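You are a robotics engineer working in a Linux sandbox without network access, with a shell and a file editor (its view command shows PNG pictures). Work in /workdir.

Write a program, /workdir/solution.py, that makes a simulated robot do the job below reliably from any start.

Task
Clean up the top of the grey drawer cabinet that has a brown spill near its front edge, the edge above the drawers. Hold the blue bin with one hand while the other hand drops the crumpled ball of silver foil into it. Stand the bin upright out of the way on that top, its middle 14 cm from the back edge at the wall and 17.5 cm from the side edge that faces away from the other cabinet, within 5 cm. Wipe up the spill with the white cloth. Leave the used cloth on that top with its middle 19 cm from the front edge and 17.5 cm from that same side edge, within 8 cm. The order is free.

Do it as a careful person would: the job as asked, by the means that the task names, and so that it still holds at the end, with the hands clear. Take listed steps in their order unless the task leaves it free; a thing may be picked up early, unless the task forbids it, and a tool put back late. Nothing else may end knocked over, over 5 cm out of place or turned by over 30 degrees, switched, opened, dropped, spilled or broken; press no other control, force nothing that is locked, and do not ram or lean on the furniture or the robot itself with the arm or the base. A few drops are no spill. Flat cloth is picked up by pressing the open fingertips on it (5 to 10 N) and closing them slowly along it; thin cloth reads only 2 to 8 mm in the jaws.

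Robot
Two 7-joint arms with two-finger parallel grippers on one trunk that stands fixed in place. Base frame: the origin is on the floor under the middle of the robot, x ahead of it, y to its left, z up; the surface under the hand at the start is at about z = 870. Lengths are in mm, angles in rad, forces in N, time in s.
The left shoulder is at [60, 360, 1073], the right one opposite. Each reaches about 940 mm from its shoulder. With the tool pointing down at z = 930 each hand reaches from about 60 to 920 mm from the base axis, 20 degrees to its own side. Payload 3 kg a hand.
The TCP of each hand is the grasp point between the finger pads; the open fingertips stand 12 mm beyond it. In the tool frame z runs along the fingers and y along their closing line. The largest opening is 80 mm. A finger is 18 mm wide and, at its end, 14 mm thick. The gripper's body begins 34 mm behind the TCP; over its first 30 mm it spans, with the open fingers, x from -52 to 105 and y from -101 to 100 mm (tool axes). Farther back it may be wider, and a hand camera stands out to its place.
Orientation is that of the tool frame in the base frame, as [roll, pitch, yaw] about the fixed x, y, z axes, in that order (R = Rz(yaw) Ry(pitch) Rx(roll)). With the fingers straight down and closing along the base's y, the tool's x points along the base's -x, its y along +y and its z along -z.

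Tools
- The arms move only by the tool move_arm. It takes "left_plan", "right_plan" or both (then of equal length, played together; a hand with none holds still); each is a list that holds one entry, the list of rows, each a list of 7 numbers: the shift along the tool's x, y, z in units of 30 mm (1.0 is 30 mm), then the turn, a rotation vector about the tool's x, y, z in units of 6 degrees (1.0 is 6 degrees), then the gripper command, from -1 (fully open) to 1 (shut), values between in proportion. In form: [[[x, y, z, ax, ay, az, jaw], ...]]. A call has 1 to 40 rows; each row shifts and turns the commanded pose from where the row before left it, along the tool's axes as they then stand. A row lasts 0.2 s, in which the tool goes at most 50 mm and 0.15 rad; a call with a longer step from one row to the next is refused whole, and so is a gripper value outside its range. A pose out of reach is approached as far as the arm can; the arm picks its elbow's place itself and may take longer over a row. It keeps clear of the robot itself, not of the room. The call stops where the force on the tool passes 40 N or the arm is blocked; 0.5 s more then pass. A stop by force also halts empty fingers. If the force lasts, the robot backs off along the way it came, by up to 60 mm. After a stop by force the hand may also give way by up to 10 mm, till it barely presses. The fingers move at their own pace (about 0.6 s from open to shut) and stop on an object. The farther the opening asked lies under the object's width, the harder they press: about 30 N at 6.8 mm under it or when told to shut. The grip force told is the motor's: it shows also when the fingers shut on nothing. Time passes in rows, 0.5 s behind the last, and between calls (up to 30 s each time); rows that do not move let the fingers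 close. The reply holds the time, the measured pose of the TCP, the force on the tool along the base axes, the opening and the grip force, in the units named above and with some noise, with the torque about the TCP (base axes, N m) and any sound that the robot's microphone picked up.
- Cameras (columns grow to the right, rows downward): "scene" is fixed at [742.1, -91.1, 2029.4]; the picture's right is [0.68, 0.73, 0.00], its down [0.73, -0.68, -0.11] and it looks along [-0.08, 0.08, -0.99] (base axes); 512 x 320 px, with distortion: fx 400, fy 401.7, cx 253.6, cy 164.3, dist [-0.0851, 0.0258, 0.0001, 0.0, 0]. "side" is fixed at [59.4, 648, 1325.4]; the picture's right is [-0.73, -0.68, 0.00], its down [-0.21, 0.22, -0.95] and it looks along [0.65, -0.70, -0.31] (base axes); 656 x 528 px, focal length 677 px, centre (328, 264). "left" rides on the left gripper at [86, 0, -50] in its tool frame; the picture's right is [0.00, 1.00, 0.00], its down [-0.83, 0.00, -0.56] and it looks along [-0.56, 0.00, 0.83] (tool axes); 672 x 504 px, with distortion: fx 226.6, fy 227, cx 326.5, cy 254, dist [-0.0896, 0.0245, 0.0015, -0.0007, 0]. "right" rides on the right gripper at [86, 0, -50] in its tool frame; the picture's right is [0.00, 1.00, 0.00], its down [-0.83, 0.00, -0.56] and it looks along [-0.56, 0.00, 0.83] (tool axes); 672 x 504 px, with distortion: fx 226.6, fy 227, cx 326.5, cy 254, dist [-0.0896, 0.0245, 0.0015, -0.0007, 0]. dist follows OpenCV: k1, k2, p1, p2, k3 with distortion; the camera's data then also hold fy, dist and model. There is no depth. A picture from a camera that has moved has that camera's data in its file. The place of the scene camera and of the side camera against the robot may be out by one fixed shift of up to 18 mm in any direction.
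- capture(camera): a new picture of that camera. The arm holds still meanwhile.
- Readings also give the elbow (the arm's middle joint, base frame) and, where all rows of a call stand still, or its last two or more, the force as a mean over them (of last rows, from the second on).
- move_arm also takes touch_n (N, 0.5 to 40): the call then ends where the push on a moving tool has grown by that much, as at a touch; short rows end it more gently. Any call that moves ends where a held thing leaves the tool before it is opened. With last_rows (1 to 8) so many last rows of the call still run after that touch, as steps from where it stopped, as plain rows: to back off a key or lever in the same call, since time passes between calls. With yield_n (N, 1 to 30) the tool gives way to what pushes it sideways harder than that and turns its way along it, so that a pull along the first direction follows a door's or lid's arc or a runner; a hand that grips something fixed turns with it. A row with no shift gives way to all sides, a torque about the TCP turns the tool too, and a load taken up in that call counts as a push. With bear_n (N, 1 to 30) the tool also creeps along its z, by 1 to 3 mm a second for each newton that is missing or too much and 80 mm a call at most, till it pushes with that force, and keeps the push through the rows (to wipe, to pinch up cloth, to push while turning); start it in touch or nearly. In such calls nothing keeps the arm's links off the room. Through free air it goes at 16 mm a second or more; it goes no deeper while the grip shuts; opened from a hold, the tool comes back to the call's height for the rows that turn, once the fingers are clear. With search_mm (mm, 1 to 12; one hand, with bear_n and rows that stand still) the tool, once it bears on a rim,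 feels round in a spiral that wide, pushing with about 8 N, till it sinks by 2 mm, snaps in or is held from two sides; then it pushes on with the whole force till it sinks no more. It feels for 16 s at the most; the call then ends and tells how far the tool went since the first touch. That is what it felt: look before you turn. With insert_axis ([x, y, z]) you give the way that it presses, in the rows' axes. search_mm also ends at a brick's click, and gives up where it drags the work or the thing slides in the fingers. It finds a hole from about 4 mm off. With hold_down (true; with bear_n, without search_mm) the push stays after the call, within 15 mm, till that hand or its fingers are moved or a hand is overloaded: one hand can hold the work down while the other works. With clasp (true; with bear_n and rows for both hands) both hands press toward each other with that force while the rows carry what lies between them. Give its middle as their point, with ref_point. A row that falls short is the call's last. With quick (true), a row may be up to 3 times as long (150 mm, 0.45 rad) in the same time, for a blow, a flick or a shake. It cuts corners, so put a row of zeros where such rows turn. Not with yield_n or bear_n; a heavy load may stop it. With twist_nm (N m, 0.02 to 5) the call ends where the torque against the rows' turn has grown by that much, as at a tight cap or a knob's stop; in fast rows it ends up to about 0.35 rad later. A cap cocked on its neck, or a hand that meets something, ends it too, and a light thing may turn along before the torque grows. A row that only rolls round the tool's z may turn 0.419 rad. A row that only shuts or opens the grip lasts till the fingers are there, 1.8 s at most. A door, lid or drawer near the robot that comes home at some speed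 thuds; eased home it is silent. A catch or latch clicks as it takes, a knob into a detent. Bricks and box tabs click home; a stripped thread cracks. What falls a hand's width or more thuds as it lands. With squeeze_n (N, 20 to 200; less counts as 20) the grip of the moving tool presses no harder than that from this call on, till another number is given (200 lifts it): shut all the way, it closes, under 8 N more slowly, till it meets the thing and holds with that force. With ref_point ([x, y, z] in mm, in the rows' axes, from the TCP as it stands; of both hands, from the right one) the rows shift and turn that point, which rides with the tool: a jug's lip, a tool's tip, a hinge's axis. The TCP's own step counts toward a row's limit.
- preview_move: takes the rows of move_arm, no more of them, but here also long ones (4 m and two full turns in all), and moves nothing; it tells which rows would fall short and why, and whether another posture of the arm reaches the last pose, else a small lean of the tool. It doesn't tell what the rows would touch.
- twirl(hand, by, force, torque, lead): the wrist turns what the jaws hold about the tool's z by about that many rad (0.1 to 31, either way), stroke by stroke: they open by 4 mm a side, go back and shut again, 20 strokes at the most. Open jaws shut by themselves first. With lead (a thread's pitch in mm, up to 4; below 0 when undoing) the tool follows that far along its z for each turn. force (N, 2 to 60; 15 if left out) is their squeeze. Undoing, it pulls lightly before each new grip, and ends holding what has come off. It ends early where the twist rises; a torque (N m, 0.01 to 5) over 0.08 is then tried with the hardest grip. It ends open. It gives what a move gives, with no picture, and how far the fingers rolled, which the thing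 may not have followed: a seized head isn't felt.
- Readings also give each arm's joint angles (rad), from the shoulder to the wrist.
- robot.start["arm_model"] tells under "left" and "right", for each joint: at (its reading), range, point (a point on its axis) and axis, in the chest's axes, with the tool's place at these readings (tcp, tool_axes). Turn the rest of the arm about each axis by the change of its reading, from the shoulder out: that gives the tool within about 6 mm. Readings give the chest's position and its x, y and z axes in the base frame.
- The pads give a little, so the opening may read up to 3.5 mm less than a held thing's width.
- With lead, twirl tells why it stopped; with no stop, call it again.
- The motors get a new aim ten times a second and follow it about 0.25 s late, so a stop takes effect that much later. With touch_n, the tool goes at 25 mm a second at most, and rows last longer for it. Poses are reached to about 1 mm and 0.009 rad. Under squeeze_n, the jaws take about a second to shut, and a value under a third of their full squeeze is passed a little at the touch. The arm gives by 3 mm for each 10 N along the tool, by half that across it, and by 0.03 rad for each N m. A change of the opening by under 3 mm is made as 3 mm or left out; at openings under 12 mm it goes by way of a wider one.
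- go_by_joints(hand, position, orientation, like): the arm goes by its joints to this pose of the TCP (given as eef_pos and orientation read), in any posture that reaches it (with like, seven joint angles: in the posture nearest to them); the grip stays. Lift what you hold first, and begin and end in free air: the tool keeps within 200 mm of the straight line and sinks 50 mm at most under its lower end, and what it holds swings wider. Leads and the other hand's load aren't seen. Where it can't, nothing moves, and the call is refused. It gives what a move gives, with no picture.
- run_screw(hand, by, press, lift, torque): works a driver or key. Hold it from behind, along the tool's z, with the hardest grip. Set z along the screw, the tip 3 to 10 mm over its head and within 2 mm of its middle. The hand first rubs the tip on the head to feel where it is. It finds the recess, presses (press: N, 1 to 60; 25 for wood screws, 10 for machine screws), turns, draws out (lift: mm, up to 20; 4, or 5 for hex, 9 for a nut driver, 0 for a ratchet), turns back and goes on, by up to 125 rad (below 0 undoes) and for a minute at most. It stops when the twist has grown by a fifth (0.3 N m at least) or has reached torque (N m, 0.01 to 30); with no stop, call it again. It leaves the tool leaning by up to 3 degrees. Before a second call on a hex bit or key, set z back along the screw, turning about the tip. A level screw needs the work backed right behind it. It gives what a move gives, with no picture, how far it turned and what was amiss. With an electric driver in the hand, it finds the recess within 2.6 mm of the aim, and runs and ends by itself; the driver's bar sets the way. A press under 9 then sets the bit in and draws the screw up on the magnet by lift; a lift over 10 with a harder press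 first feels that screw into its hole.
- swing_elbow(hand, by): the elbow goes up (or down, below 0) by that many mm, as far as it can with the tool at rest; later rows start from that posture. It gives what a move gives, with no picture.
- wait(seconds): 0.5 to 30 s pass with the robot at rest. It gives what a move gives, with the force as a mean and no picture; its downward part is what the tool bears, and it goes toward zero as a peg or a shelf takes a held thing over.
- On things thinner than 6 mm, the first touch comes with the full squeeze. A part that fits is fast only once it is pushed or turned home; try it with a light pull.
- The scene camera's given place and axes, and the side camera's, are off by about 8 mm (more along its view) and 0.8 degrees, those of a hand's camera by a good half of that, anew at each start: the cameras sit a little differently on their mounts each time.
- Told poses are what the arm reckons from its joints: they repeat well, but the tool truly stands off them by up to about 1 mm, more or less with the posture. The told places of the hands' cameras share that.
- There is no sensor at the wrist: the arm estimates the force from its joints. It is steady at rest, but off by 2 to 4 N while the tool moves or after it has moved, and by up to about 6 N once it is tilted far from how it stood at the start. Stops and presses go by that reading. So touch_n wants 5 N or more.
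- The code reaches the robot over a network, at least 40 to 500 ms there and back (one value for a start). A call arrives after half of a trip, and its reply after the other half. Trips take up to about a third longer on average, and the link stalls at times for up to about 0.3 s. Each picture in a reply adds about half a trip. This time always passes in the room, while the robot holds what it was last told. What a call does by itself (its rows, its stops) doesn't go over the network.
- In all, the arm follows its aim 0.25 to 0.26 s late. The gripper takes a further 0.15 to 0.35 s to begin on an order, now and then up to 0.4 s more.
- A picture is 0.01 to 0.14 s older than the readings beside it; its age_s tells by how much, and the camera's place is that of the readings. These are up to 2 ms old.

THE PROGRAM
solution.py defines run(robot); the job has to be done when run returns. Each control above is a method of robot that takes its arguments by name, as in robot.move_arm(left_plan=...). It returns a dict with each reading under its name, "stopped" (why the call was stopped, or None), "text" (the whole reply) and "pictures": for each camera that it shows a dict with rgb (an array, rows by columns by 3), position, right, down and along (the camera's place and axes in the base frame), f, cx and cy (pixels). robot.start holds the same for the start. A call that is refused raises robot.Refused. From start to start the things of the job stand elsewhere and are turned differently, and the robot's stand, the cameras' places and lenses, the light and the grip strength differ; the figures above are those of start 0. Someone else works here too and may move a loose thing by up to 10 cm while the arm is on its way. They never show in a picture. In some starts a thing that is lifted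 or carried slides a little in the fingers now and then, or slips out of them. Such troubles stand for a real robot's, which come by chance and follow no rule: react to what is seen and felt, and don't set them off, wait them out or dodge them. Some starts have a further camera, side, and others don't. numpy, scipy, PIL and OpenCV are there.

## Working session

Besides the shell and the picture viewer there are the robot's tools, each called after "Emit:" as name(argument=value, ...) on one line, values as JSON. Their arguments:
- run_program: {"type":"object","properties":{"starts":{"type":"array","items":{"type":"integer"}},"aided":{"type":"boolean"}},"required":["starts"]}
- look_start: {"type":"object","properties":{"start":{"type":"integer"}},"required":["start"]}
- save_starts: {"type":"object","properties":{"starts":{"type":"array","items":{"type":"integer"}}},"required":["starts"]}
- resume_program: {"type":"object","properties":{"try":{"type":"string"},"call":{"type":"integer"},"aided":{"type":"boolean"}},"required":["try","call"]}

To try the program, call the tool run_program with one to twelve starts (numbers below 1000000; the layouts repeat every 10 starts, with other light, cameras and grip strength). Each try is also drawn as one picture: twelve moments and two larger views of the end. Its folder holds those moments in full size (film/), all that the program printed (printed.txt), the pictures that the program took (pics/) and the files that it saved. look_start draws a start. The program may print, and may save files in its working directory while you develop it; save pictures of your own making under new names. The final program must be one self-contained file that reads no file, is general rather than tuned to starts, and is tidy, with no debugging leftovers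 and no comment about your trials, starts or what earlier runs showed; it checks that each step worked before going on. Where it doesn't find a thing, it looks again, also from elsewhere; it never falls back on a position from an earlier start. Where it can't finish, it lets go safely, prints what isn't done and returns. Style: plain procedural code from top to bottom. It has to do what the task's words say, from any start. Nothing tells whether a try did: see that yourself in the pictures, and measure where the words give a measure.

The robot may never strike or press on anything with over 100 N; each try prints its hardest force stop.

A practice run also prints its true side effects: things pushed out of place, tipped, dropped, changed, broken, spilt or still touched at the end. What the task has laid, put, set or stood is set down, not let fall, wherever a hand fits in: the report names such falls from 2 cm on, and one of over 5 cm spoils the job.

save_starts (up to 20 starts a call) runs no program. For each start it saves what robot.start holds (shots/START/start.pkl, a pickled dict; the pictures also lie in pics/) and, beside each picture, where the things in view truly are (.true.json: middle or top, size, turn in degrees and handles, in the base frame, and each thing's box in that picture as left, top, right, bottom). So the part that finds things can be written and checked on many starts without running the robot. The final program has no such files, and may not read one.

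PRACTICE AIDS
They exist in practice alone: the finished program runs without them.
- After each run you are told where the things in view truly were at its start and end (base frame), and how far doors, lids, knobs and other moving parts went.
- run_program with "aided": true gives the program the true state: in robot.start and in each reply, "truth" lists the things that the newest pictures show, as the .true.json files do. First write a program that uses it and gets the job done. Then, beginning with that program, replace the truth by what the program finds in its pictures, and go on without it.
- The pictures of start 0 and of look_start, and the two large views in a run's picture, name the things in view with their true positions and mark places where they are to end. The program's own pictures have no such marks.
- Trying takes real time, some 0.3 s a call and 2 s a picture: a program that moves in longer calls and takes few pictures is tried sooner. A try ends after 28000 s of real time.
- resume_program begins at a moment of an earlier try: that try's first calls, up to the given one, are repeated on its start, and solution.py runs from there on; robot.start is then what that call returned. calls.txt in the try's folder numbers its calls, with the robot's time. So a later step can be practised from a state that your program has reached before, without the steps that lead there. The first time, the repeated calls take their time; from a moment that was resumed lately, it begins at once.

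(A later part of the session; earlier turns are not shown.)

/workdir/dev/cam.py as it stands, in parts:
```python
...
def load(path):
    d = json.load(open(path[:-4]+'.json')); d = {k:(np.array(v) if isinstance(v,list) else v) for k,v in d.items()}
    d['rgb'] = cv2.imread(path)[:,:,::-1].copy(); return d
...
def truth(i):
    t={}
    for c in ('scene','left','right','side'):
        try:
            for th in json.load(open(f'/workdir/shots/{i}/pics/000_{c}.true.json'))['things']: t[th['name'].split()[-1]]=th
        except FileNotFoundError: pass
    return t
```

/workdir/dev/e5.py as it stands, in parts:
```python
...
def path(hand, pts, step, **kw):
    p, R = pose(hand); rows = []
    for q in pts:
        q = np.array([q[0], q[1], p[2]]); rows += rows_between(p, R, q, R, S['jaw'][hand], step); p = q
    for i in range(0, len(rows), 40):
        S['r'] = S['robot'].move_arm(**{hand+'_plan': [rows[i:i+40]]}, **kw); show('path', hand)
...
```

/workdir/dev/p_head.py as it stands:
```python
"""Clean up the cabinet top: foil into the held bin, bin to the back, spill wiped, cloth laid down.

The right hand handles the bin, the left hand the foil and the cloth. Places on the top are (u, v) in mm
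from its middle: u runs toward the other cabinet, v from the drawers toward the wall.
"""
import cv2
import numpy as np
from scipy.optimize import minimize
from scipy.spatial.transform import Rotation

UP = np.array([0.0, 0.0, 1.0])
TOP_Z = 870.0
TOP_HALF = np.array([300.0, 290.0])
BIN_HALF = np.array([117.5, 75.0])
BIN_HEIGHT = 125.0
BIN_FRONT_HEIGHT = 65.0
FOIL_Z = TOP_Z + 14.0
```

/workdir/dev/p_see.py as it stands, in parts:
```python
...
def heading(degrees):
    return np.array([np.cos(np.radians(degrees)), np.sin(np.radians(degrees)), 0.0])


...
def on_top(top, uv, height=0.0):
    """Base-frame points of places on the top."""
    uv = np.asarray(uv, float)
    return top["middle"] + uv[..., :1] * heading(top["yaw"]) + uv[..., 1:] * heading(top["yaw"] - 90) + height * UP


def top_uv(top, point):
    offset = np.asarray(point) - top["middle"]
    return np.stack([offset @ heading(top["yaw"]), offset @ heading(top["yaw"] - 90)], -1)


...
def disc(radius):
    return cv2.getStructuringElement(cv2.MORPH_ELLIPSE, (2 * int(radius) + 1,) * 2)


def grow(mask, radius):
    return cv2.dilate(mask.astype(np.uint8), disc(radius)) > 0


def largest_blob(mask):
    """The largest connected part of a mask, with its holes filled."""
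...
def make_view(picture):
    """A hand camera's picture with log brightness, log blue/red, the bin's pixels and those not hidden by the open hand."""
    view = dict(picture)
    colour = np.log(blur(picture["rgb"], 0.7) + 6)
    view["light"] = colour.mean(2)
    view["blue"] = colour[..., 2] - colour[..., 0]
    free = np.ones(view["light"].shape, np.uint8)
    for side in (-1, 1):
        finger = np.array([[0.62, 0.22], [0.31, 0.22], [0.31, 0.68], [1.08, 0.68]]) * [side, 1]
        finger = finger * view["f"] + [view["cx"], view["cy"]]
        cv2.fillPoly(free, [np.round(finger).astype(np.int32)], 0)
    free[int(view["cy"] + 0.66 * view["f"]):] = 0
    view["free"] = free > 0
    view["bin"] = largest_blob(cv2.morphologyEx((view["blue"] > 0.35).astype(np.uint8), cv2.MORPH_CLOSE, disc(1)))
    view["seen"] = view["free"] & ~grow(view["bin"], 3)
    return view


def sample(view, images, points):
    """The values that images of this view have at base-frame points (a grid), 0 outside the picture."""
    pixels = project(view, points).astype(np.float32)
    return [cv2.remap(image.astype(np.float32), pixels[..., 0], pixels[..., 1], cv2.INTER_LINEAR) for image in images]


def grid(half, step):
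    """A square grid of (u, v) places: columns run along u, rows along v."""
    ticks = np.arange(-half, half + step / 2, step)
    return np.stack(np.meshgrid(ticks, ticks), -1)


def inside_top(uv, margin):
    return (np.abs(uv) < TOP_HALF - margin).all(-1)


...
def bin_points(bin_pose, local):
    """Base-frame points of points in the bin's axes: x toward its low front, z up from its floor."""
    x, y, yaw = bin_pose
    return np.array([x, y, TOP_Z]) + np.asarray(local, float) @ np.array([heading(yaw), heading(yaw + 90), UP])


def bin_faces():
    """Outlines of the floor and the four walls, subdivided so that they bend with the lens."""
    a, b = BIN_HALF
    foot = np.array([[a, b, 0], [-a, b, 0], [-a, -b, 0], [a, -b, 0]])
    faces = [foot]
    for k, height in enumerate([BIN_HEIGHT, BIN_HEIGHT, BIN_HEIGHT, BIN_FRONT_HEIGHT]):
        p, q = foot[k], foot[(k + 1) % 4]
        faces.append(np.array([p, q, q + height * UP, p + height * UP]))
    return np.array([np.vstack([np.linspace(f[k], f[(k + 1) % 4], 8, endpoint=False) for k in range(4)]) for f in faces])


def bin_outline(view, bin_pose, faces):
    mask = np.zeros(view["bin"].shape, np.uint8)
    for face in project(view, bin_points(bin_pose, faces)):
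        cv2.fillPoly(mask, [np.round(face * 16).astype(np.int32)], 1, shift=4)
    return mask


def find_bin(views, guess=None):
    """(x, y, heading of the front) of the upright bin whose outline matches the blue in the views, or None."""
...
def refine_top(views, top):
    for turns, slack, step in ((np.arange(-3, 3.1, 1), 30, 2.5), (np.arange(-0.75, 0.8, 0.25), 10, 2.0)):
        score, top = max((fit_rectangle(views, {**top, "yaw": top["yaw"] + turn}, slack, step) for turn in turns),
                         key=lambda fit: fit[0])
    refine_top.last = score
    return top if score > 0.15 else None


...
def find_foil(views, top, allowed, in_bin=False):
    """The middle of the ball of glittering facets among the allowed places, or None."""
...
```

View /workdir/view/a.png

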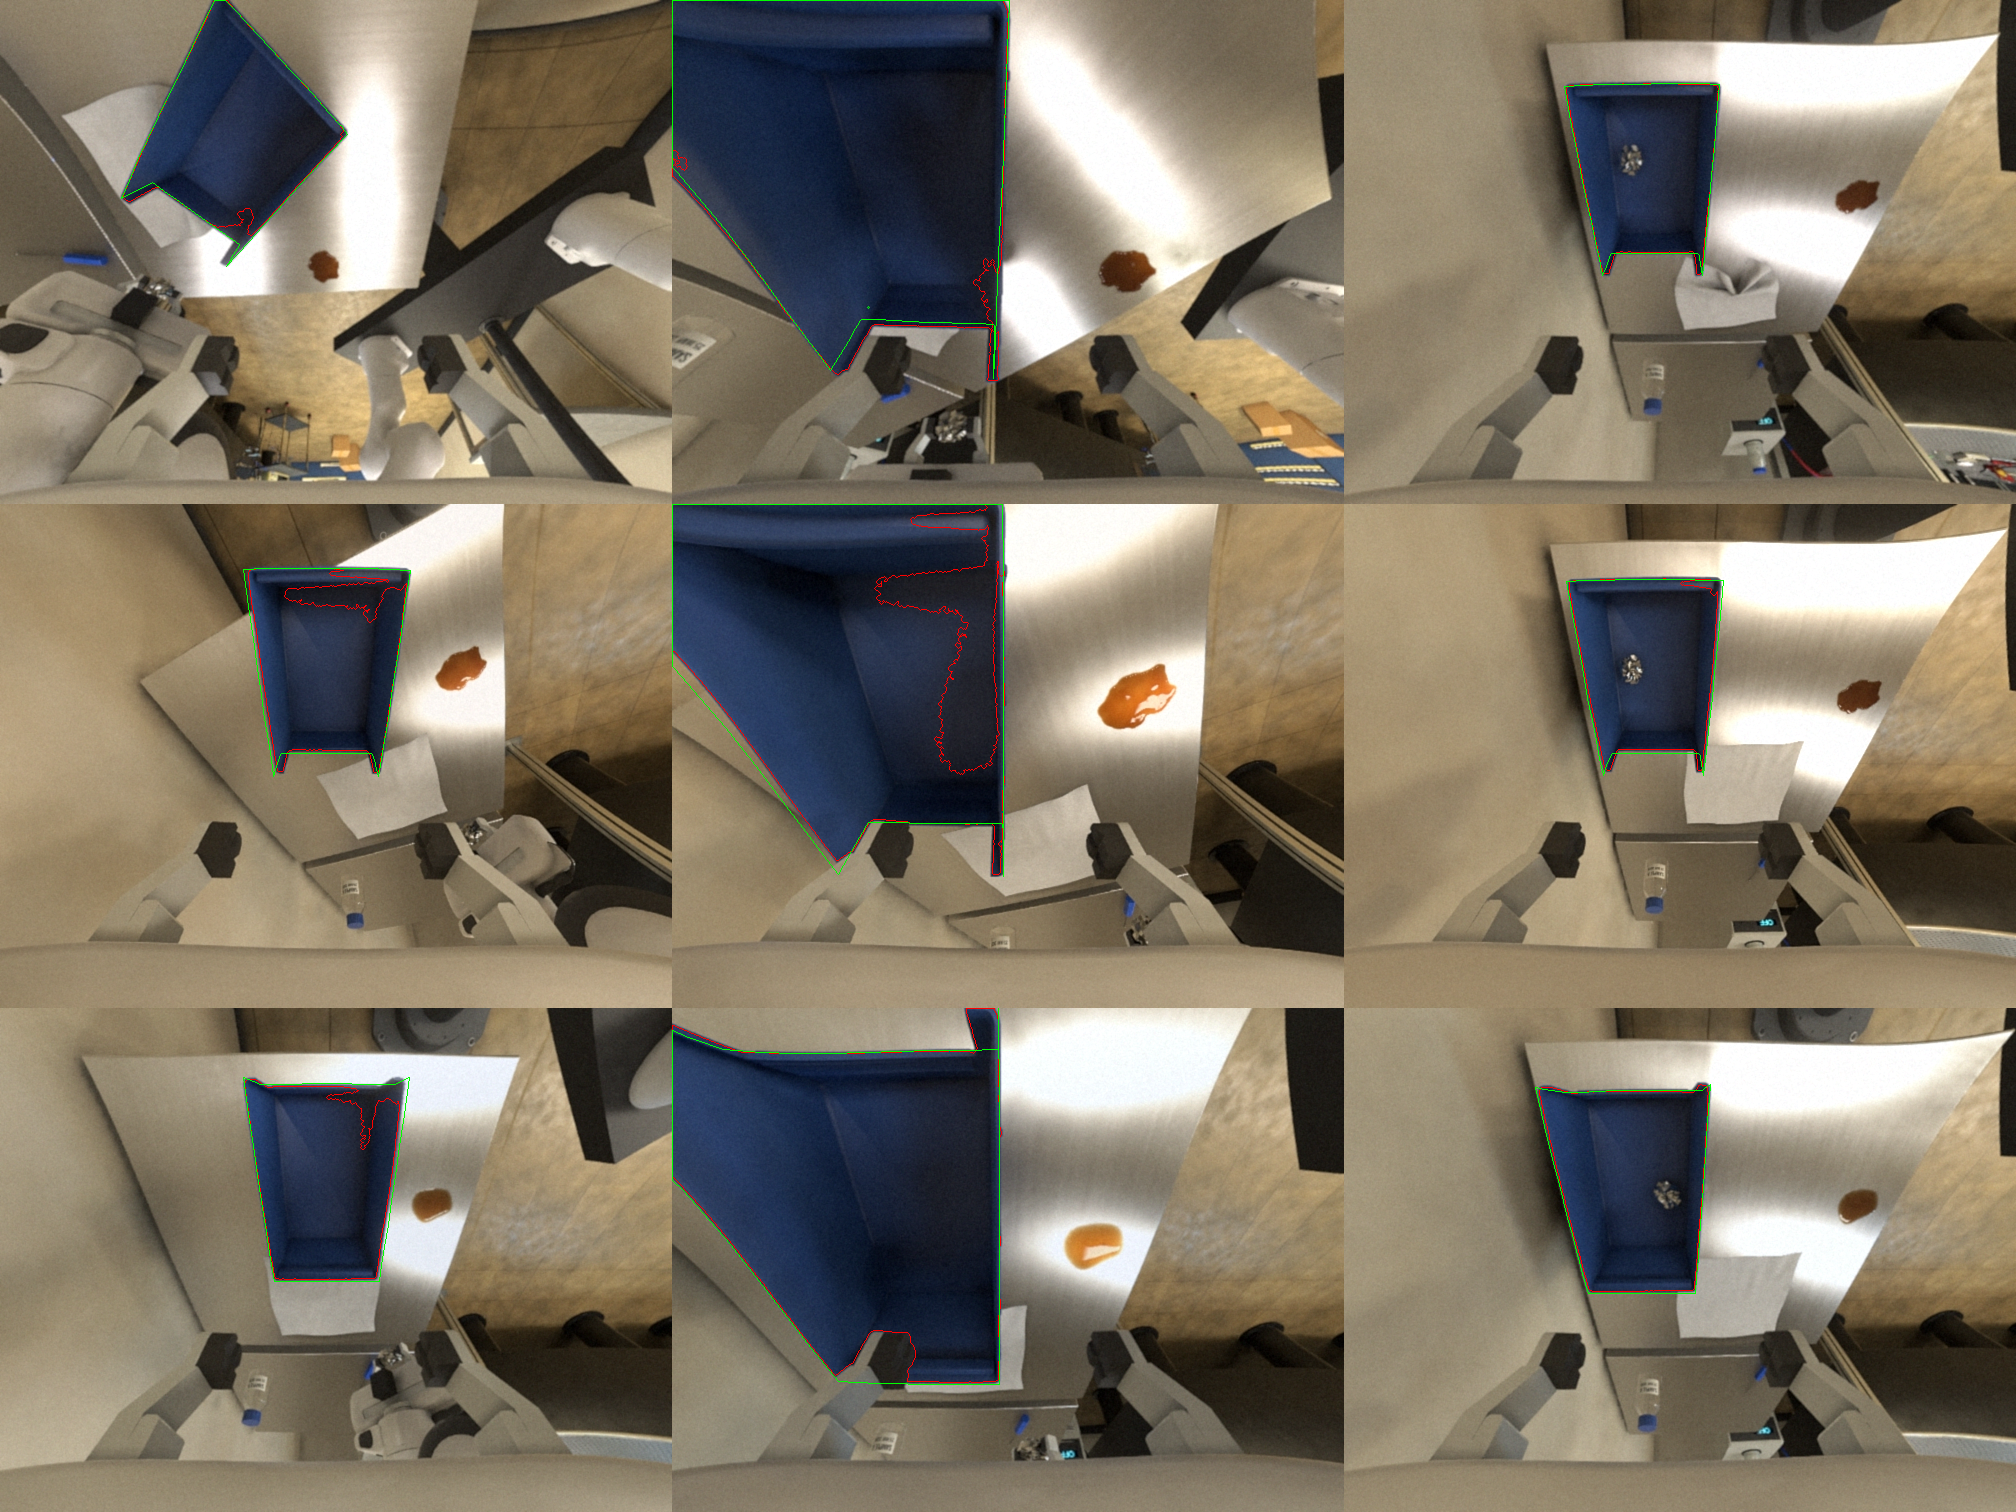

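```bash
cd /workdir; sed -i 's/(view\["blue"\] > 0.35).astype/(view["blue"] > 0.28).astype/' dev/p_see.py; cat > dev/t3.py <<'E'
import sys,time,glob; sys.path.insert(0,'dev')
import pickle
from cam import truth
exec(open('dev/p_head.py').read()+open('dev/p_see.py').read())
D=[]
def add(pic,t):
    v=make_view(pic)
    faint = (v["blue"] > 0.03) & ~grow(v["bin"], 1)
    faint = cv2.morphologyEx(faint.astype(np.uint8), cv2.MORPH_OPEN, disc(1)) > 0
    c=v['free']&~faint
    D.append((v,(v['bin']&c).astype(np.uint8),c.astype(np.uint8),[*t['centre'][:2],t['yaw']-90]))
for i in range(20,30):
    for e in pickle.load(open(f'runs/008_start{i}/log.pkl','rb')):
        if e['tag'] in ('survey','bin200','stood','survey2') and e['pic']['rgb'].shape[1]==672:
            t={th['name'].split()[-1]:th for th in e['truth']}
            if 'bin' in t: add(e['pic'],t['bin'])
for i in range(20):
    st=pickle.load(open(f'shots/{i}/start.pkl','rb'))
    for c in('left','right'): add(st['pictures'][c],truth(i)['bin'])
def faces(p):
    a,b,a0,b0,H,h=p
    foot = np.array([[a0, b0, 0], [-a0, b0, 0], [-a0, -b0, 0], [a0, -b0, 0]])
    rim = np.array([[a, b, H], [-a, b, H], [-a, -b, H], [a, -b, H]])
    F=[foot]
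    for k,fr in enumerate([1,1,1,h/H]):
        j=(k+1)%4
        F.append(np.array([foot[k],foot[j],foot[j]+fr*(rim[j]-foot[j]),foot[k]+fr*(rim[k]-foot[k])]))
    return np.array([np.vstack([np.linspace(f[k], f[(k + 1) % 4], 8, endpoint=False) for k in range(4)]) for f in F])
def loss(p):
    F=faces(p); s=0
    for v,b,c,pose in D:
        o=bin_outline(v,pose,F)&c
        s+=cv2.countNonZero(o^b)/cv2.countNonZero(o|b)
    return s/len(D)
p=np.array([117.5,75,117.5,75,125,65.])
print(loss(p))
r=minimize(loss,p,method='Nelder-Mead',options={'initial_simplex':np.vstack([p,p-np.eye(6)*4]),'maxfev':250}); print(r.x,r.fun)
f=lambda q: loss([q[0],q[1],q[0],q[1],125,q[2]])
q=np.array([115,72,65.]); r=minimize(f,q,method='Nelder-Mead',options={'initial_simplex':np.vstack([q,q-np.eye(3)*3]),'maxfev':100}); print(r.x,r.fun)
E
python3 dev/t3.py
```

```text
0.11604648741539149
[114.22776334  72.88792213 104.28909548  69.48378526 123.91182711
  74.09590736] 0.08267312349818207
[110.98500923  71.67622609  71.4527883 ] 0.09086540516029026
```

```bash
cd /workdir; python3 - <<'E'
s=open('dev/p_see.py').read()
old=s[s.index('    a, b = BIN_HALF\n    foot'):s.index('    return np.array([np.vstack([np.linspace(f[k]')]
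new='''    corners = np.array([[1, 1, 1], [-1, 1, 1], [-1, -1, 1], [1, -1, 1]])
    foot, rim = corners * [*BIN_FOOT_HALF, 0], corners * [*BIN_HALF, BIN_HEIGHT]
    faces = [foot]
    for k, share in enumerate([1, 1, 1, BIN_FRONT_HEIGHT / BIN_HEIGHT]):
        upper = foot + share * (rim - foot)
        faces.append(np.array([foot[k], foot[(k + 1) % 4], upper[(k + 1) % 4], upper[k]]))
'''
s=s.replace(old,new); open('dev/p_see.py','w').write(s)
s=open('dev/p_head.py').read()
s=s.replace('BIN_HALF = np.array([117.5, 75.0])','BIN_HALF = np.array([115.0, 73.5])\nBIN_FOOT_HALF = np.array([105.0, 70.0])').replace('BIN_FRONT_HEIGHT = 65.0','BIN_FRONT_HEIGHT = 72.0')
open('dev/p_head.py','w').write(s)
E
python3 dev/t2.py; cat > dev/t4.py <<'E'
import sys,time,glob; sys.path.insert(0,'dev')
import pickle
from cam import truth
exec(open('dev/p_head.py').read()+open('dev/p_see.py').read())
np.set_printoptions(precision=0, suppress=True)
ims=[]
for i in range(20,30):
    L=pickle.load(open(f'runs/008_start{i}/log.pkl','rb'))
    s=f'{i}'; T={'middle':np.array(truth(i)['worktop']['top']),'yaw':45}
    st=pickle.load(open(f'shots/{i}/start.pkl','rb'))
    vs=[make_view(st['pictures'][c]) for c in ('left','right')]+[make_view(e['pic']) for e in L[:2]]
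    t2=refine_top(vs[2:],T); sc=refine_top.last; t4=refine_top(vs,T)
    s+=f" top2 {top_uv(T,t2['middle'])} {t2['yaw']:.1f} {sc:.2f} top4 {top_uv(T,t4['middle'])} {t4['yaw']:.1f}"
    for e in L:
        if e['tag'] in ('survey','foil160','foil60','foil25','stood') and e['pic']['rgb'].shape[1]==672:
            t={th['name'].split()[-1]:th for th in e['truth']}
            v=make_view(e['pic'])
            if e['tag']=='stood':
                b=find_bin([v])
                def inb(p):
                    d=p-bin_points(b,[0,0,0]); return (abs(d@heading(b[2]))<100)&(abs(d@heading(b[2]+90))<62)
                f=find_foil([v],T,inb,True)
            else: f=find_foil([v],T,lambda p:inside_top(top_uv(T,p),0))
            s+=f" | {e['tag']} "+(f"{(f-t['wad']['centre'])[:2]} " if f is not None and 'wad' in t else f"{f} {'wad' in t} ")+f"{find_foil.last:.2f} {find_foil.second:.2f}"
            if e['tag'] in('foil160','foil60','foil25') and i<24: ims.append(v['rgb'])
    print(s)
cv2.imwrite('view/a.png',cv2.resize(np.vstack([np.hstack(ims[k:k+3]) for k in range(0,12,3)])[:,:,::-1],None,fx=.7,fy=.7))
E
python3 dev/t4.py
```

```text
20 | survey [-4.  2.] -1 0.07 | survey [ 1. -0.] 0 0.03 | bin200 [ 1. -2.] -1 0.03 | bin70 [ 1. -6.] -3 0.03 | stood [-2. -2.] -0 0.03 | survey2 [-6. -2.] -179 0.03 | survey2 [5. 1.] 0 0.04
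21 | survey [-3.  1.] -1 0.03 | survey [-5. -3.] -0 0.03 | bin200 [-6.  0.] -0 0.03 | bin70 [-10.   0.] 1 0.02 | stood [-4. -2.] -0 0.03 | survey2 [-6. -0.] -179 0.03 | survey2 [-2.  5.] -0 0.06
22 | survey [4. 8.] -1 0.07 | survey [10. -3.] -0 0.03 | bin200 [ 9. -5.] -1 0.06 | bin70 [ 5. -2.] -0 0.03 | stood [ 8. -3.] -0 0.04 | survey2 [0. 9.] -0 0.04 | survey2 [15.  0.] -1 0.05
23 | survey [-7. -2.] -1 0.03 | survey [-0. -4.] 0 0.02 | bin200 [-3. -4.] 0 0.02 | bin70 [-5. -3.] -0 0.02 | stood [-3. -5.] 0 0.02 | survey2 [-9. -5.] 0 0.03 | survey2 [ 1. -3.] -0 0.02
24 | survey [-6.  3.] 1 0.05 | survey [ 5. -2.] 0 0.07 | bin200 [3. 4.] 1 0.07 | bin70 [5. 5.] 1 0.07 | stood [5. 1.] 2 0.10 | survey2 [-6.  5.] 1 0.06 | survey2 [-3.  3.] 1 0.08
25 | survey [-7. -3.] -0 0.03 | survey [ 7. -2.] 1 0.03 | bin200 [ 7. -2.] -0 0.03 | bin70 [ 5. -2.] -0 0.01 | stood [ 6. -3.] -0 0.02 | survey2 [-5. -0.] 180 0.02 | survey2 [15.  4.] -1 0.07
26 | survey [3. 5.] 1 0.05 | survey [-5. -4.] -0 0.02 | bin200 [-4. -5.] 0 0.02 | bin70 [-3. -4.] -0 0.03 | stood [-5. -3.] 0 0.02 | survey2 [1. 0.] -179 0.05 | survey2 [-3. -0.] 0 0.02
27 | survey [ 5. -7.] -1 0.04 | survey [7. 4.] 0 0.04 | bin200 [6. 6.] -1 0.04 | bin70 [5. 7.] -0 0.02 | stood [3. 7.] -0 0.03 | survey2 [  2. -11.] -179 0.03 | survey2 [11. 12.] -0 0.07
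28 | survey [4. 5.] -2 0.05 | survey [5. 6.] 1 0.08 | bin200 [-4.  1.] 1 0.02 | bin70 [-5.  1.] 1 0.02 | stood [2. 3.] 1 0.02 | survey2 [-3.  6.] -179 0.05 | survey2 [ 8. 10.] 0 0.07
29 | survey [-2.  0.] -1 0.05 | survey [-2. -2.] -0 0.05 | bin200 [-3. -2.] -1 0.06 | bin70 [-4. -2.] -0 0.08 | stood [-5. -2.] -0 0.05 | survey2 [-6. -2.] 0 0.04 | survey2 [-7.  4.] -1 0.05
20 top2 [-2.  0.] 45.2 0.47 top4 [-2.  0.] 45.0 | survey [257. 509.] 0.55 0.46 | survey [0. 2.] 0.79 0.38 | foil160 [ 4. -3.] 0.80 0.28 | foil60 [-5. -9.] 0.78 0.42 | foil25 [-10.  -8.] 0.73 0.67 | stood [-1. -1.] 0.76 0.38
21 top2 [-5.  0.] 45.0 0.44 top4 [-5. -8.] 45.0 | survey [-4.  3.] 0.78 0.54 | survey [-7. -1.] 0.78 0.37 | foil160 [-7.  2.] 0.76 0.51 | foil60 [-6.  1.] 0.77 0.30 | foil25 [-3.  1.] 0.76 0.25 | stood [-6. -1.] 0.78 0.30
22 top2 [7. 7.] 45.2 0.40 top4 [ 2. 10.] 45.0 | survey [ 1. 11.] 0.79 0.50 | survey [13. -3.] 0.79 0.49 | foil160 [2. 6.] 0.78 0.57 | foil60 [2. 4.] 0.77 0.68 | foil25 [4. 2.] 0.77 0.49 | stood [ -624. -1897.] 0.44 0.13
23 top2 [-3. -2.] 45.8 0.43 top4 [-5. -0.] 45.5 | survey [-7.  2.] 0.80 0.55 | survey [  3. -13.] 0.41 0.40 | foil160 [-6.  1.] 0.79 0.42 | foil60 [-4. -0.] 0.79 0.32 | foil25 [-2. -2.] 0.78 0.31 | stood [ 2. -1.] 0.74 0.42
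24 top2 [ -8. -10.] 45.5 0.37 top4 [-7. -1.] 45.5 | survey [-7.  1.] 0.80 0.56 | survey [ 8. -2.] 0.79 0.44 | foil160 [-8. -1.] 0.79 0.58 | foil60 [-14.   5.] 0.76 0.49 | foil25 [-15.   3.] 0.77 0.50 | stood [7. 6.] 0.78 0.18
25 top2 [0. 0.] 45.8 0.39 top4 [-2.  8.] 45.0 | survey [-8.  1.] 0.79 0.56 | survey [ 8. -3.] 0.72 0.38 | foil160 [-8.  4.] 0.78 0.66 | foil60 [-9.  6.] 0.79 0.45 | foil25 [-8.  6.] 0.79 0.56 | stood [ 5. -2.] 0.75 0.28
26 top2 [-0. -4.] 45.2 0.47 top4 [ 2. -5.] 45.2 | survey [3. 4.] 0.74 0.48 | survey [-8. -0.] 0.78 0.39 | foil160 [-1.  2.] 0.79 0.51 | foil60 [-0.  3.] 0.79 0.45 | foil25 [-0.  3.] 0.78 0.62 | stood [-1. -1.] 0.78 0.32
27 top2 [7. 7.] 45.0 0.41 top4 [7. 8.] 44.8 | survey [ 8. -1.] 0.79 0.49 | survey [8. 6.] 0.79 0.43 | foil160 [ 3. -7.] 0.77 0.43 | foil60 [ 5. -8.] 0.77 0.43 | foil25 [-2. -6.] 0.77 0.52 | stood [5. 7.] 0.78 0.24
28 top2 [ 5. -2.] 45.0 0.42 top4 [-8. -0.] 45.2 | survey [5. 8.] 0.78 0.51 | survey [1. 0.] 0.78 0.44 | foil160 [-2.  5.] 0.77 0.51 | foil60 [-5.  5.] 0.76 0.29 | foil25 [-5.  6.] 0.76 0.45 | stood [3. 2.] 0.78 0.24
29 top2 [-2. -2.] 45.0 0.46 top4 [-2. -2.] 44.8 | survey [-3.  4.] 0.80 0.52 | survey [ 1. -5.] 0.74 0.40 | foil160 [-2.  2.] 0.80 0.53 | foil60 [-2.  2.] 0.79 0.55 | foil25 [-7.  7.] 0.78 0.54 | stood [-4. -1.] 0.76 0.43
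```

View /workdir/view/a.png

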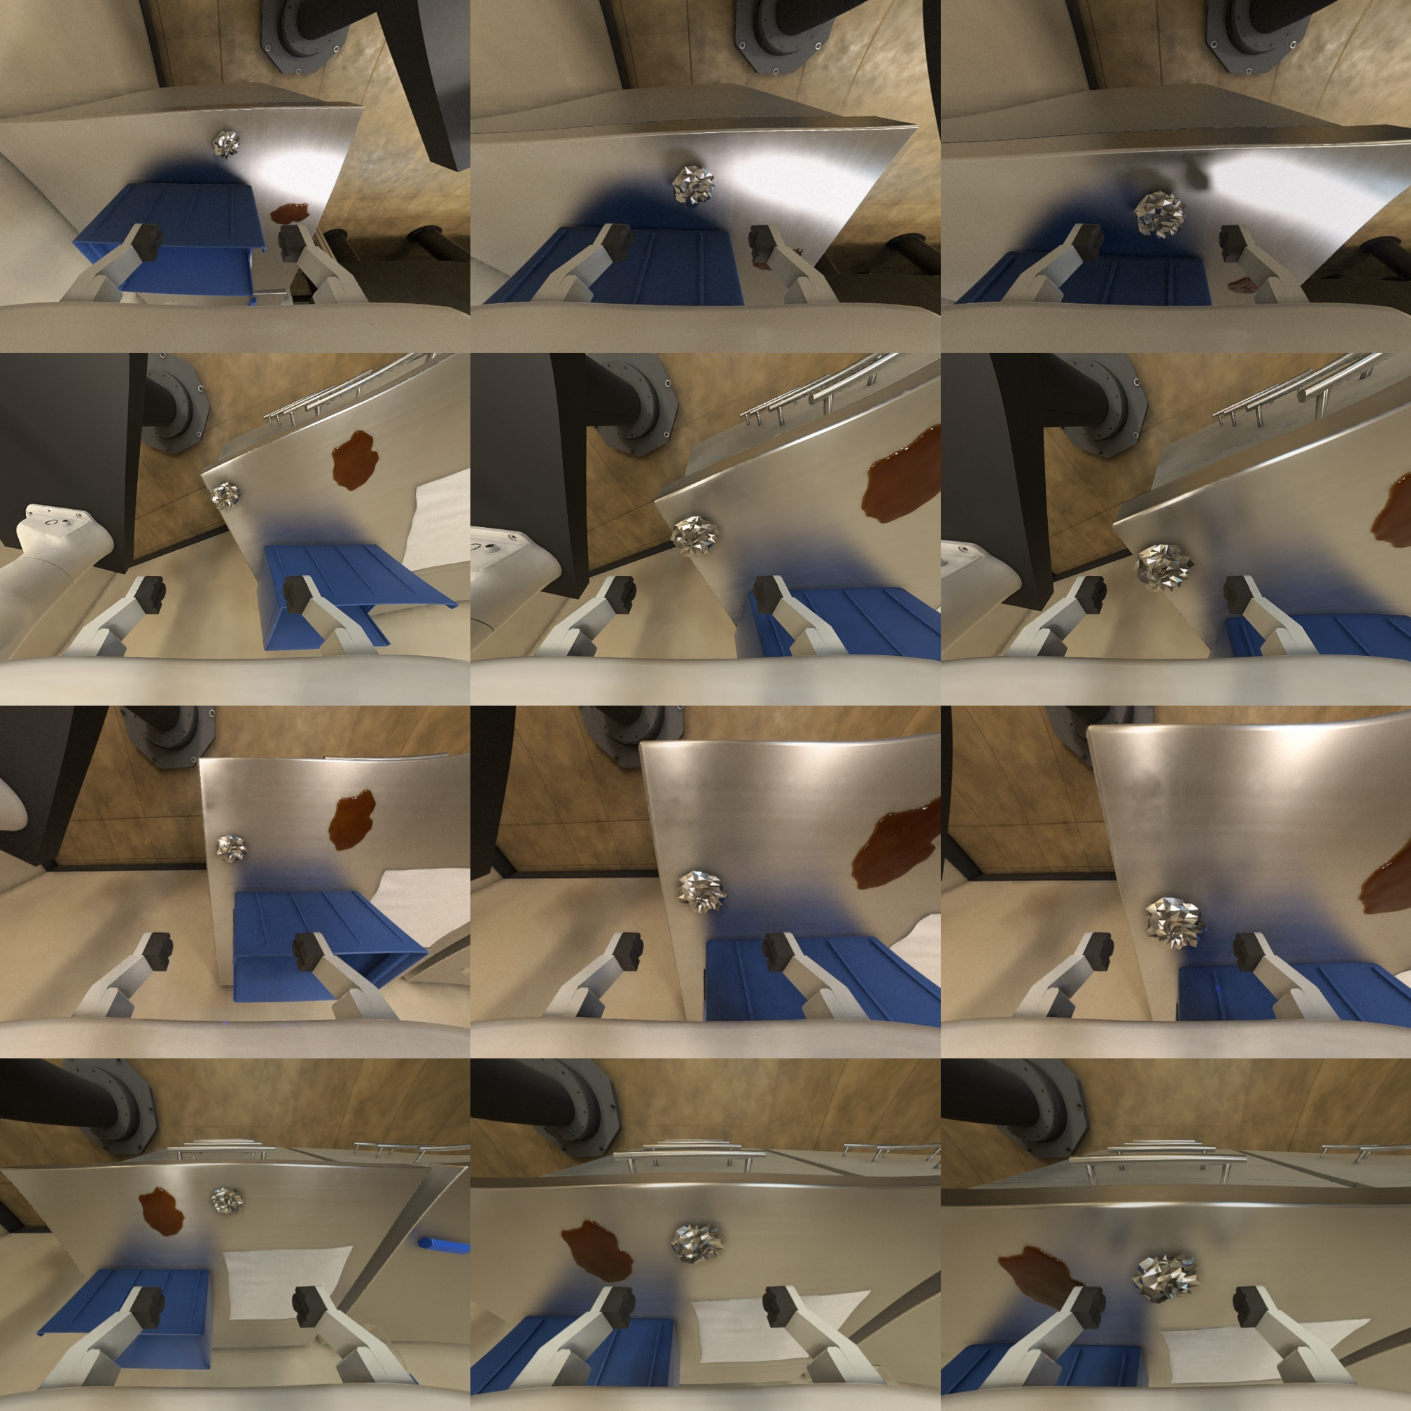

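```bash
cd /workdir; cat > dev/t5.py <<'E'
import sys,time,glob; sys.path.insert(0,'dev')
import pickle
from cam import truth
exec(open('dev/p_head.py').read()+open('dev/p_see.py').read())
np.set_printoptions(precision=1, suppress=True)
ims=[]
for i in range(0,24):
    st=pickle.load(open(f'shots/{i}/start.pkl','rb'))
    for c in ('left','right'):
        p=st['pictures'][c]
        y=int(p['cy']+.22*p['f']); x=int(p['cx'])
        ims.append(p['rgb'][y:y+110,x-160:x+160])
        if i<3: print(p['f'],p['cx'],p['cy'],p['dist'],p['rgb'].shape, st[c+'_grip_width'])
cv2.imwrite('view/a.png',np.vstack([np.hstack(ims[k:k+4]) for k in range(0,48,4)])[:,:,::-1])
E
python3 dev/t5.py
```

```text
226.6 326.5 254.0 [-0.1  0.   0.  -0.   0. ] (504, 672, 3) 79.9
226.6 326.5 254.0 [-0.1  0.   0.  -0.   0. ] (504, 672, 3) 79.9
226.6 326.5 254.0 [-0.1  0.   0.  -0.   0. ] (504, 672, 3) 79.9
226.6 326.5 254.0 [-0.1  0.   0.  -0.   0. ] (504, 672, 3) 79.9
226.6 326.5 254.0 [-0.1  0.   0.  -0.   0. ] (504, 672, 3) 79.9
226.6 326.5 254.0 [-0.1  0.   0.  -0.   0. ] (504, 672, 3) 79.9
```

View /workdir/view/a.png

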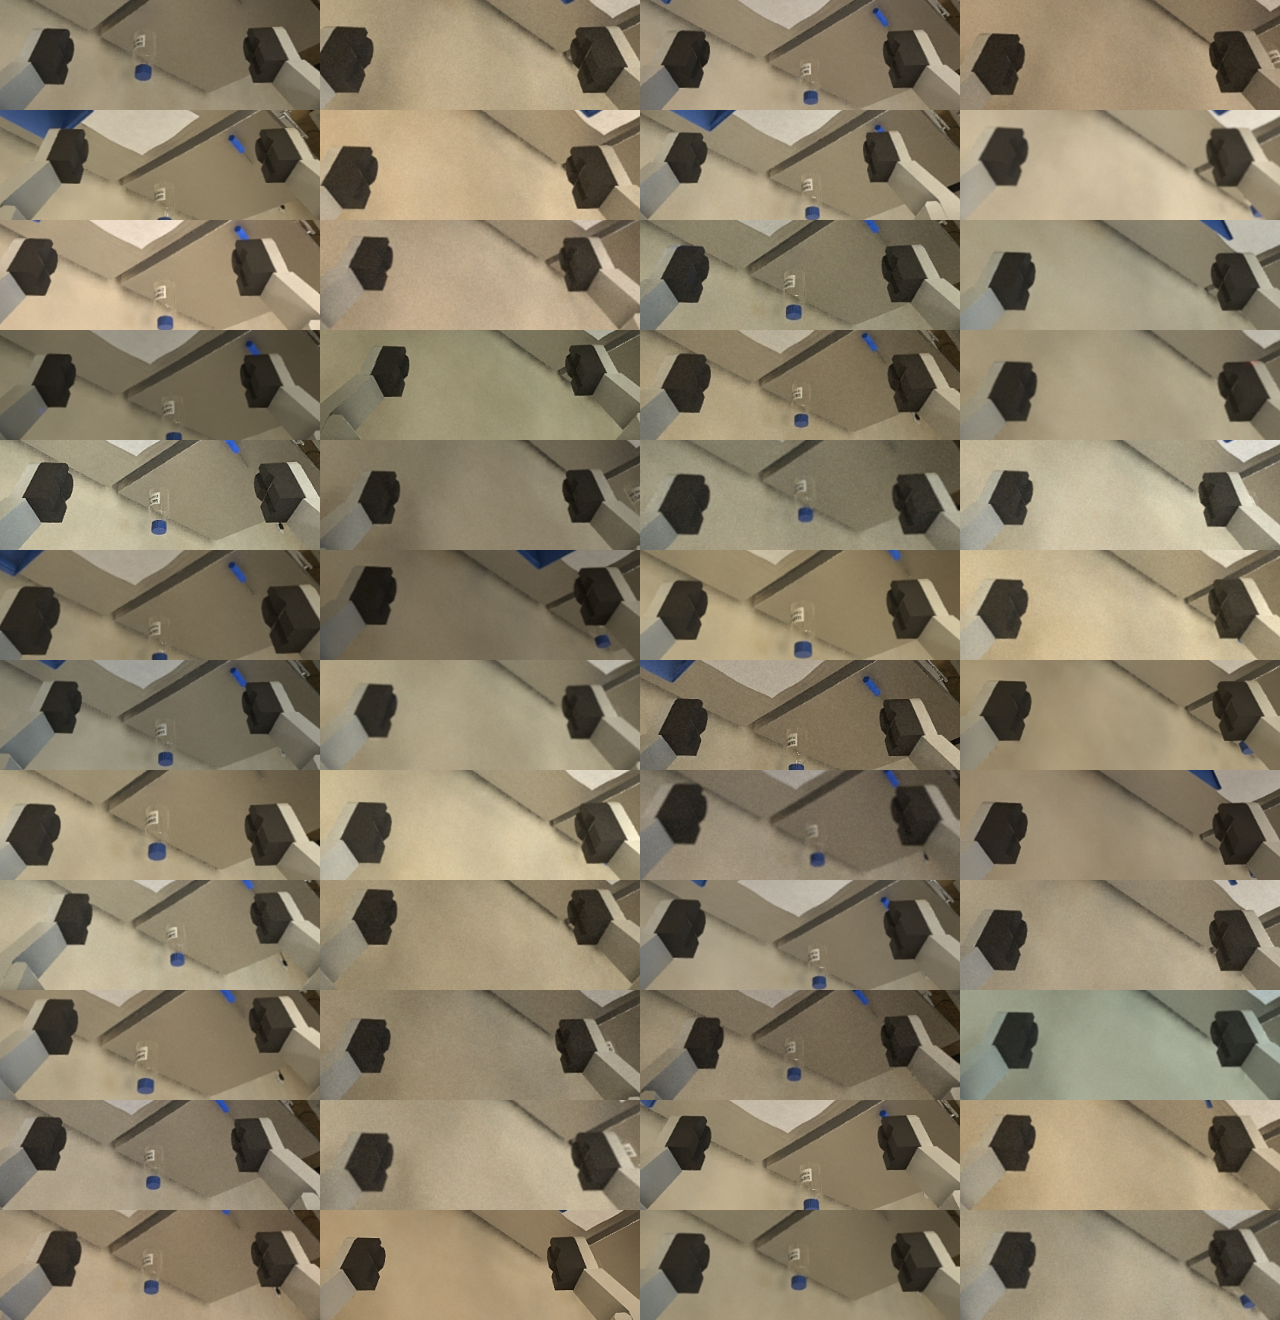

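```bash
cd /workdir; cat > dev/t6.py <<'E'
import sys,time,glob; sys.path.insert(0,'dev')
import pickle
from cam import truth
exec(open('dev/p_head.py').read()+open('dev/p_see.py').read())
np.set_printoptions(precision=1, suppress=True)
def unproject(view,pixels):
    matrix = np.array([[view["f"], 0, view["cx"]], [0, view.get("fy", view["f"]), view["cy"]], [0, 0, 1.0]])
    return cv2.undistortPoints(np.array(pixels, float).reshape(-1,1,2), matrix, np.array(view["dist"], float))[:, 0]
def pads(view):
    light=view['light']; out=[]
    for side in(-1,1):
        (c0,r0),(c1,r1)=np.sort(np.array([[0.25*side,0.22],[0.75*side,0.68]]),0)*view['f']+[view['cx'],view['cy']]
        win=np.zeros(light.shape,bool); win[int(r0):int(r1),int(c0):int(c1)]=True
        dark,bright=np.percentile(light[win],[5,60])
        m=cv2.morphologyEx((win&(light<(dark+bright)/2)).astype(np.uint8),cv2.MORPH_CLOSE,disc(1))
        m=largest_blob(cv2.morphologyEx(m,cv2.MORPH_OPEN,disc(11)))
        out.append(m)
    return out
R=[];ims=[]
for i in range(40):
    st=pickle.load(open(f'shots/{i}/start.pkl','rb'))
    for c in ('left','right'):
        v=make_view(st['pictures'][c]); ms=pads(v)
        n=unproject(v,[np.argwhere(m).mean(0)[::-1] for m in ms])
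        sep=np.linalg.norm(n[1]-n[0]); depth=96/sep
        mid=depth*np.array([*n.mean(0),1])
        R.append([*mid,np.degrees(np.arctan2(*(n[1]-n[0])[::-1])),*[m.sum()*(depth/v['f'])**2 for m in ms]])
        im=v['rgb'].copy()
        for m in ms: cv2.drawContours(im,cv2.findContours(m.astype(np.uint8),cv2.RETR_LIST,cv2.CHAIN_APPROX_NONE)[0],-1,(255,0,0),1)
        y=int(v['cy']+.22*v['f']); x=int(v['cx']); ims.append(im[y:y+110,x-160:x+160])
R=np.array(R); print(R.mean(0),R.std(0),R.min(0),R.max(0),sep='\n')
Rt=Rotation.from_euler('xyz',st['right_orientation']).as_matrix()
print(Rt.T@(v['position']-st['right_eef_pos']), [np.round(Rt.T@v[k],3).tolist() for k in('right','down','along')])
print('mid in tool',Rt.T@(v['position']+R.mean(0)[:3]@np.array([v['right'],v['down'],v['along']])-st['right_eef_pos']))
cv2.imwrite('view/a.png',np.vstack([np.hstack(ims[k:k+5]) for k in range(0,80,5)])[:,:,::-1])
E
python3 dev/t6.py
```

```text
[ -0.7  44.3  97.7  -0.  330.7 327. ]
[ 3.   3.3  6.4  0.3 12.2 15. ]
[ -8.8  37.6  80.4  -0.7 301.1 263. ]
[  7.5  51.5 110.    0.7 358.5 371.9]
[ 86.1  -0.5 -50.1] [[-0.0, 1.0, -0.002], [-0.827, -0.001, -0.562], [-0.562, 0.001, 0.827]]
mid in tool [-5.5 -1.1  5.7]
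```

View /workdir/view/a.png

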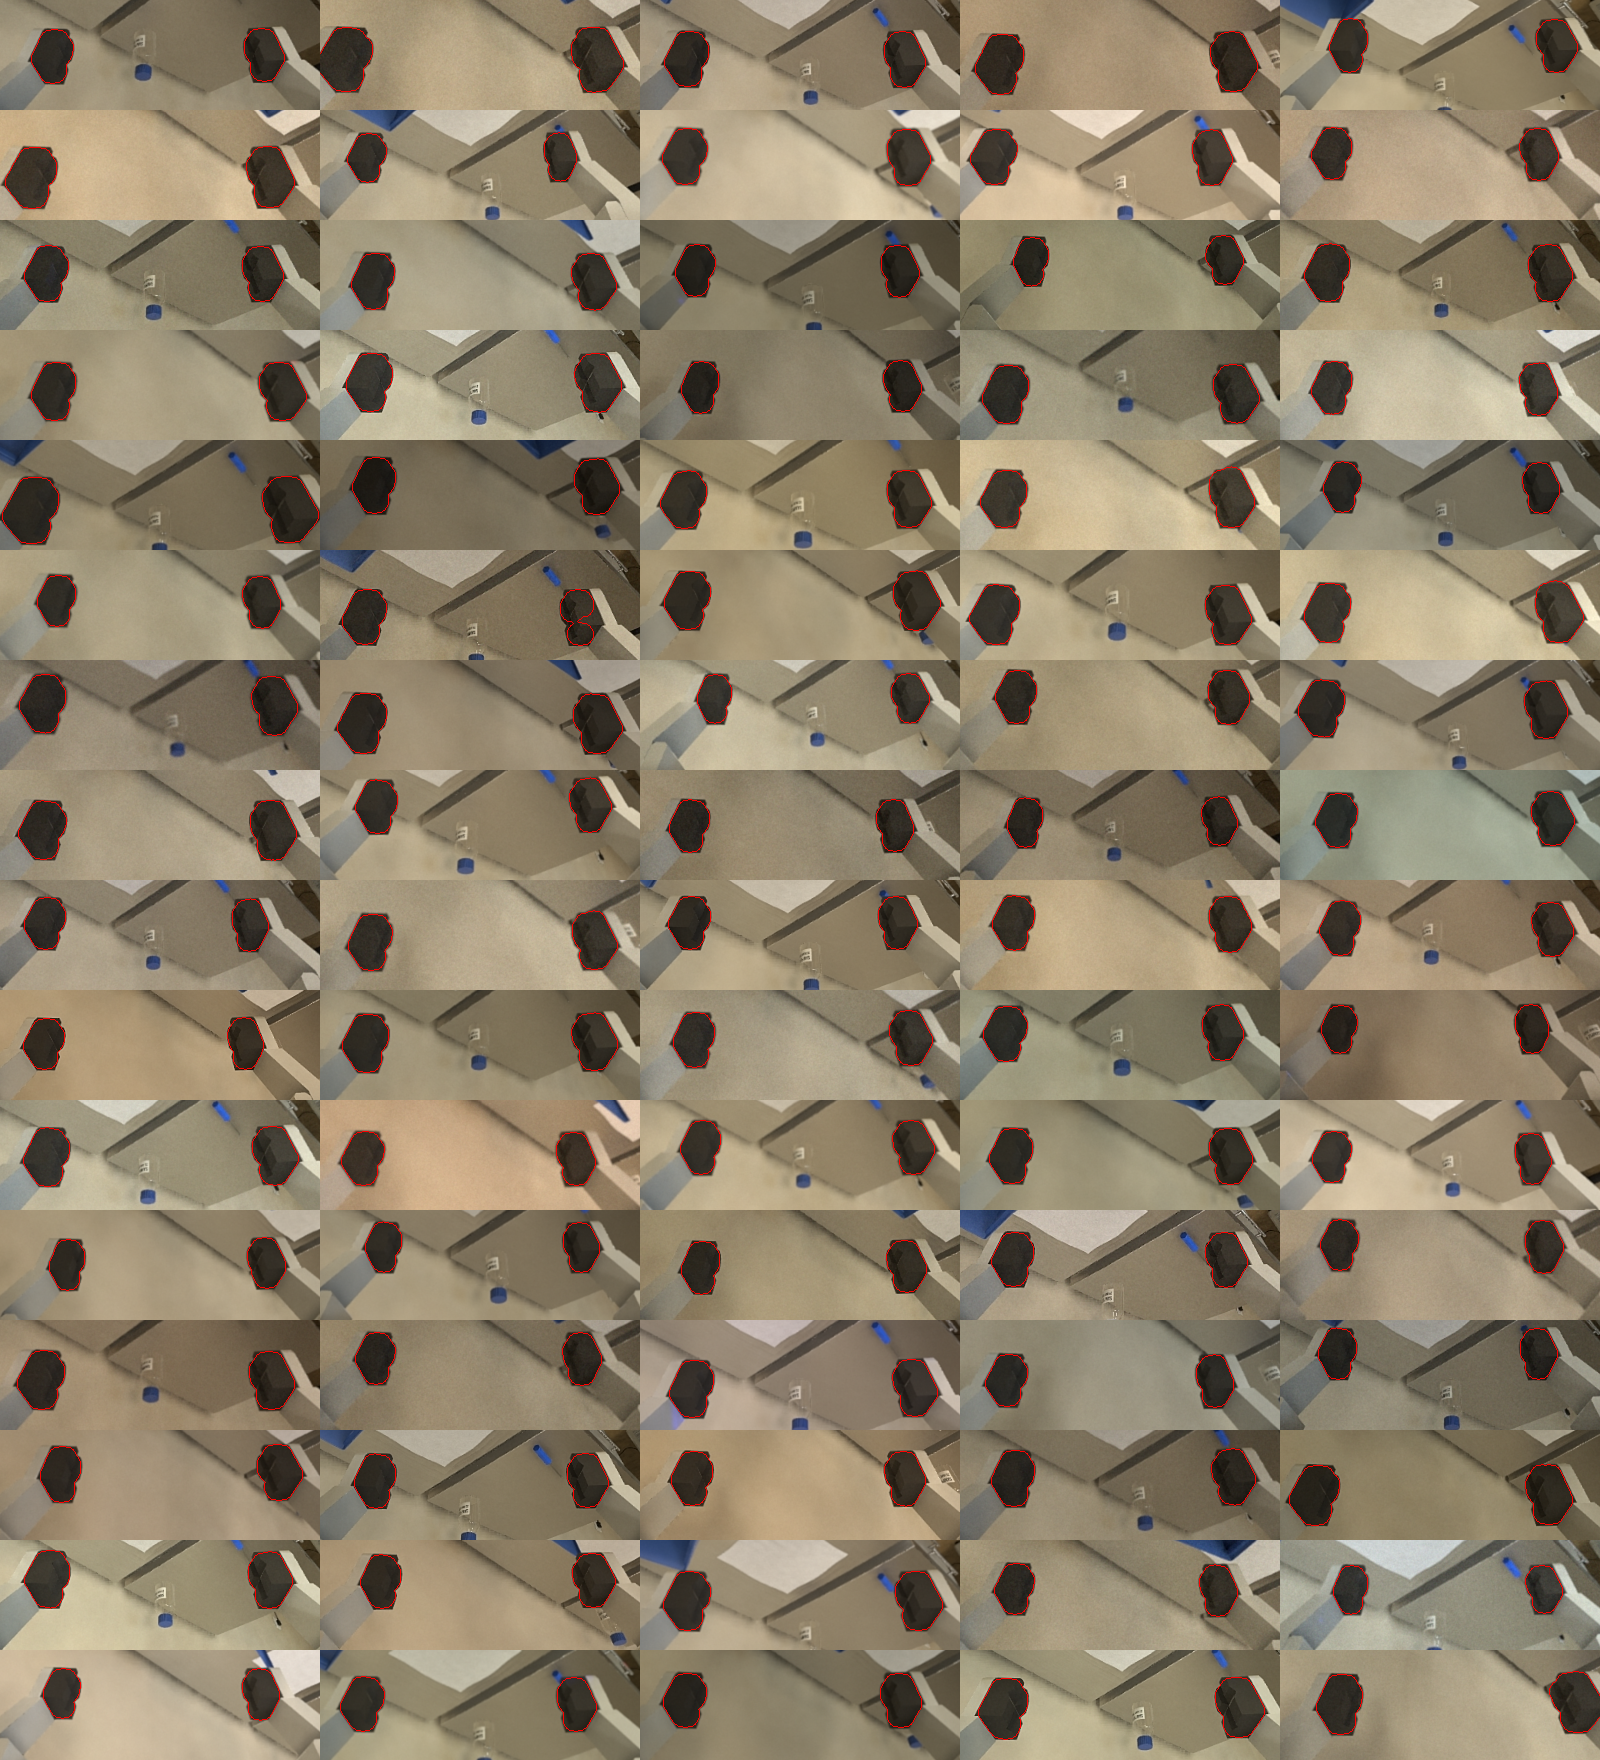

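```bash
cd /workdir; ls runs/00[456]_start16/pics | head -60; cat > dev/t7.py <<'E'
import sys,time,glob; sys.path.insert(0,'dev')
import pickle
from cam import truth
exec(open('dev/p_head.py').read()+open('dev/p_see.py').read())
rows=[]
for i in (21,22,24,27,28):
    L=pickle.load(open(f'runs/008_start{i}/log.pkl','rb'))
    T={'middle':np.array(truth(i)['worktop']['top']),'yaw':45}
    st=pickle.load(open(f'shots/{i}/start.pkl','rb'))
    pics=[st['pictures']['left'],st['pictures']['right']]+[e['pic'] for e in L if e['tag'] in('survey2','cloth')]+[L[2]['pic']]
    uv=grid(320,2.)
    rows.append(np.hstack([np.clip(sample(p,[p['rgb']],on_top(T,uv))[0],0,255).astype(np.uint8) for p in pics]))
cv2.imwrite('view/a.png',np.vstack(rows)[:,:,::-1])
E
python3 dev/t7.py
```

```text
runs/004_start16/pics:
000_left.json
000_left.png
000_right.json
000_right.png
000_scene.json
000_scene.png
000_side.json
000_side.png
003_left.json
003_left.png
010_left.json
010_left.png
022_scene.json
022_scene.png
023_side.json
023_side.png
024_left.json
024_left.png
025_right.json
025_right.png
028_left.json
028_left.png
029_right.json
029_right.png
040_left.json
040_left.png
046_left.json
046_left.png
047_scene.json
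047_scene.png
049_left.json
049_left.png
050_scene.json
050_scene.png
051_side.json
051_side.png

runs/005_start16/pics:
054_scene.json
054_scene.png
055_left.json
055_left.png
056_right.json
056_right.png
060_scene.json
060_scene.png
061_left.json
061_left.png
062_right.json
062_right.png
066_scene.json
066_scene.png
067_left.json
067_left.png
068_right.json
068_right.png

runs/006_start16/pics:
070_right.json
```

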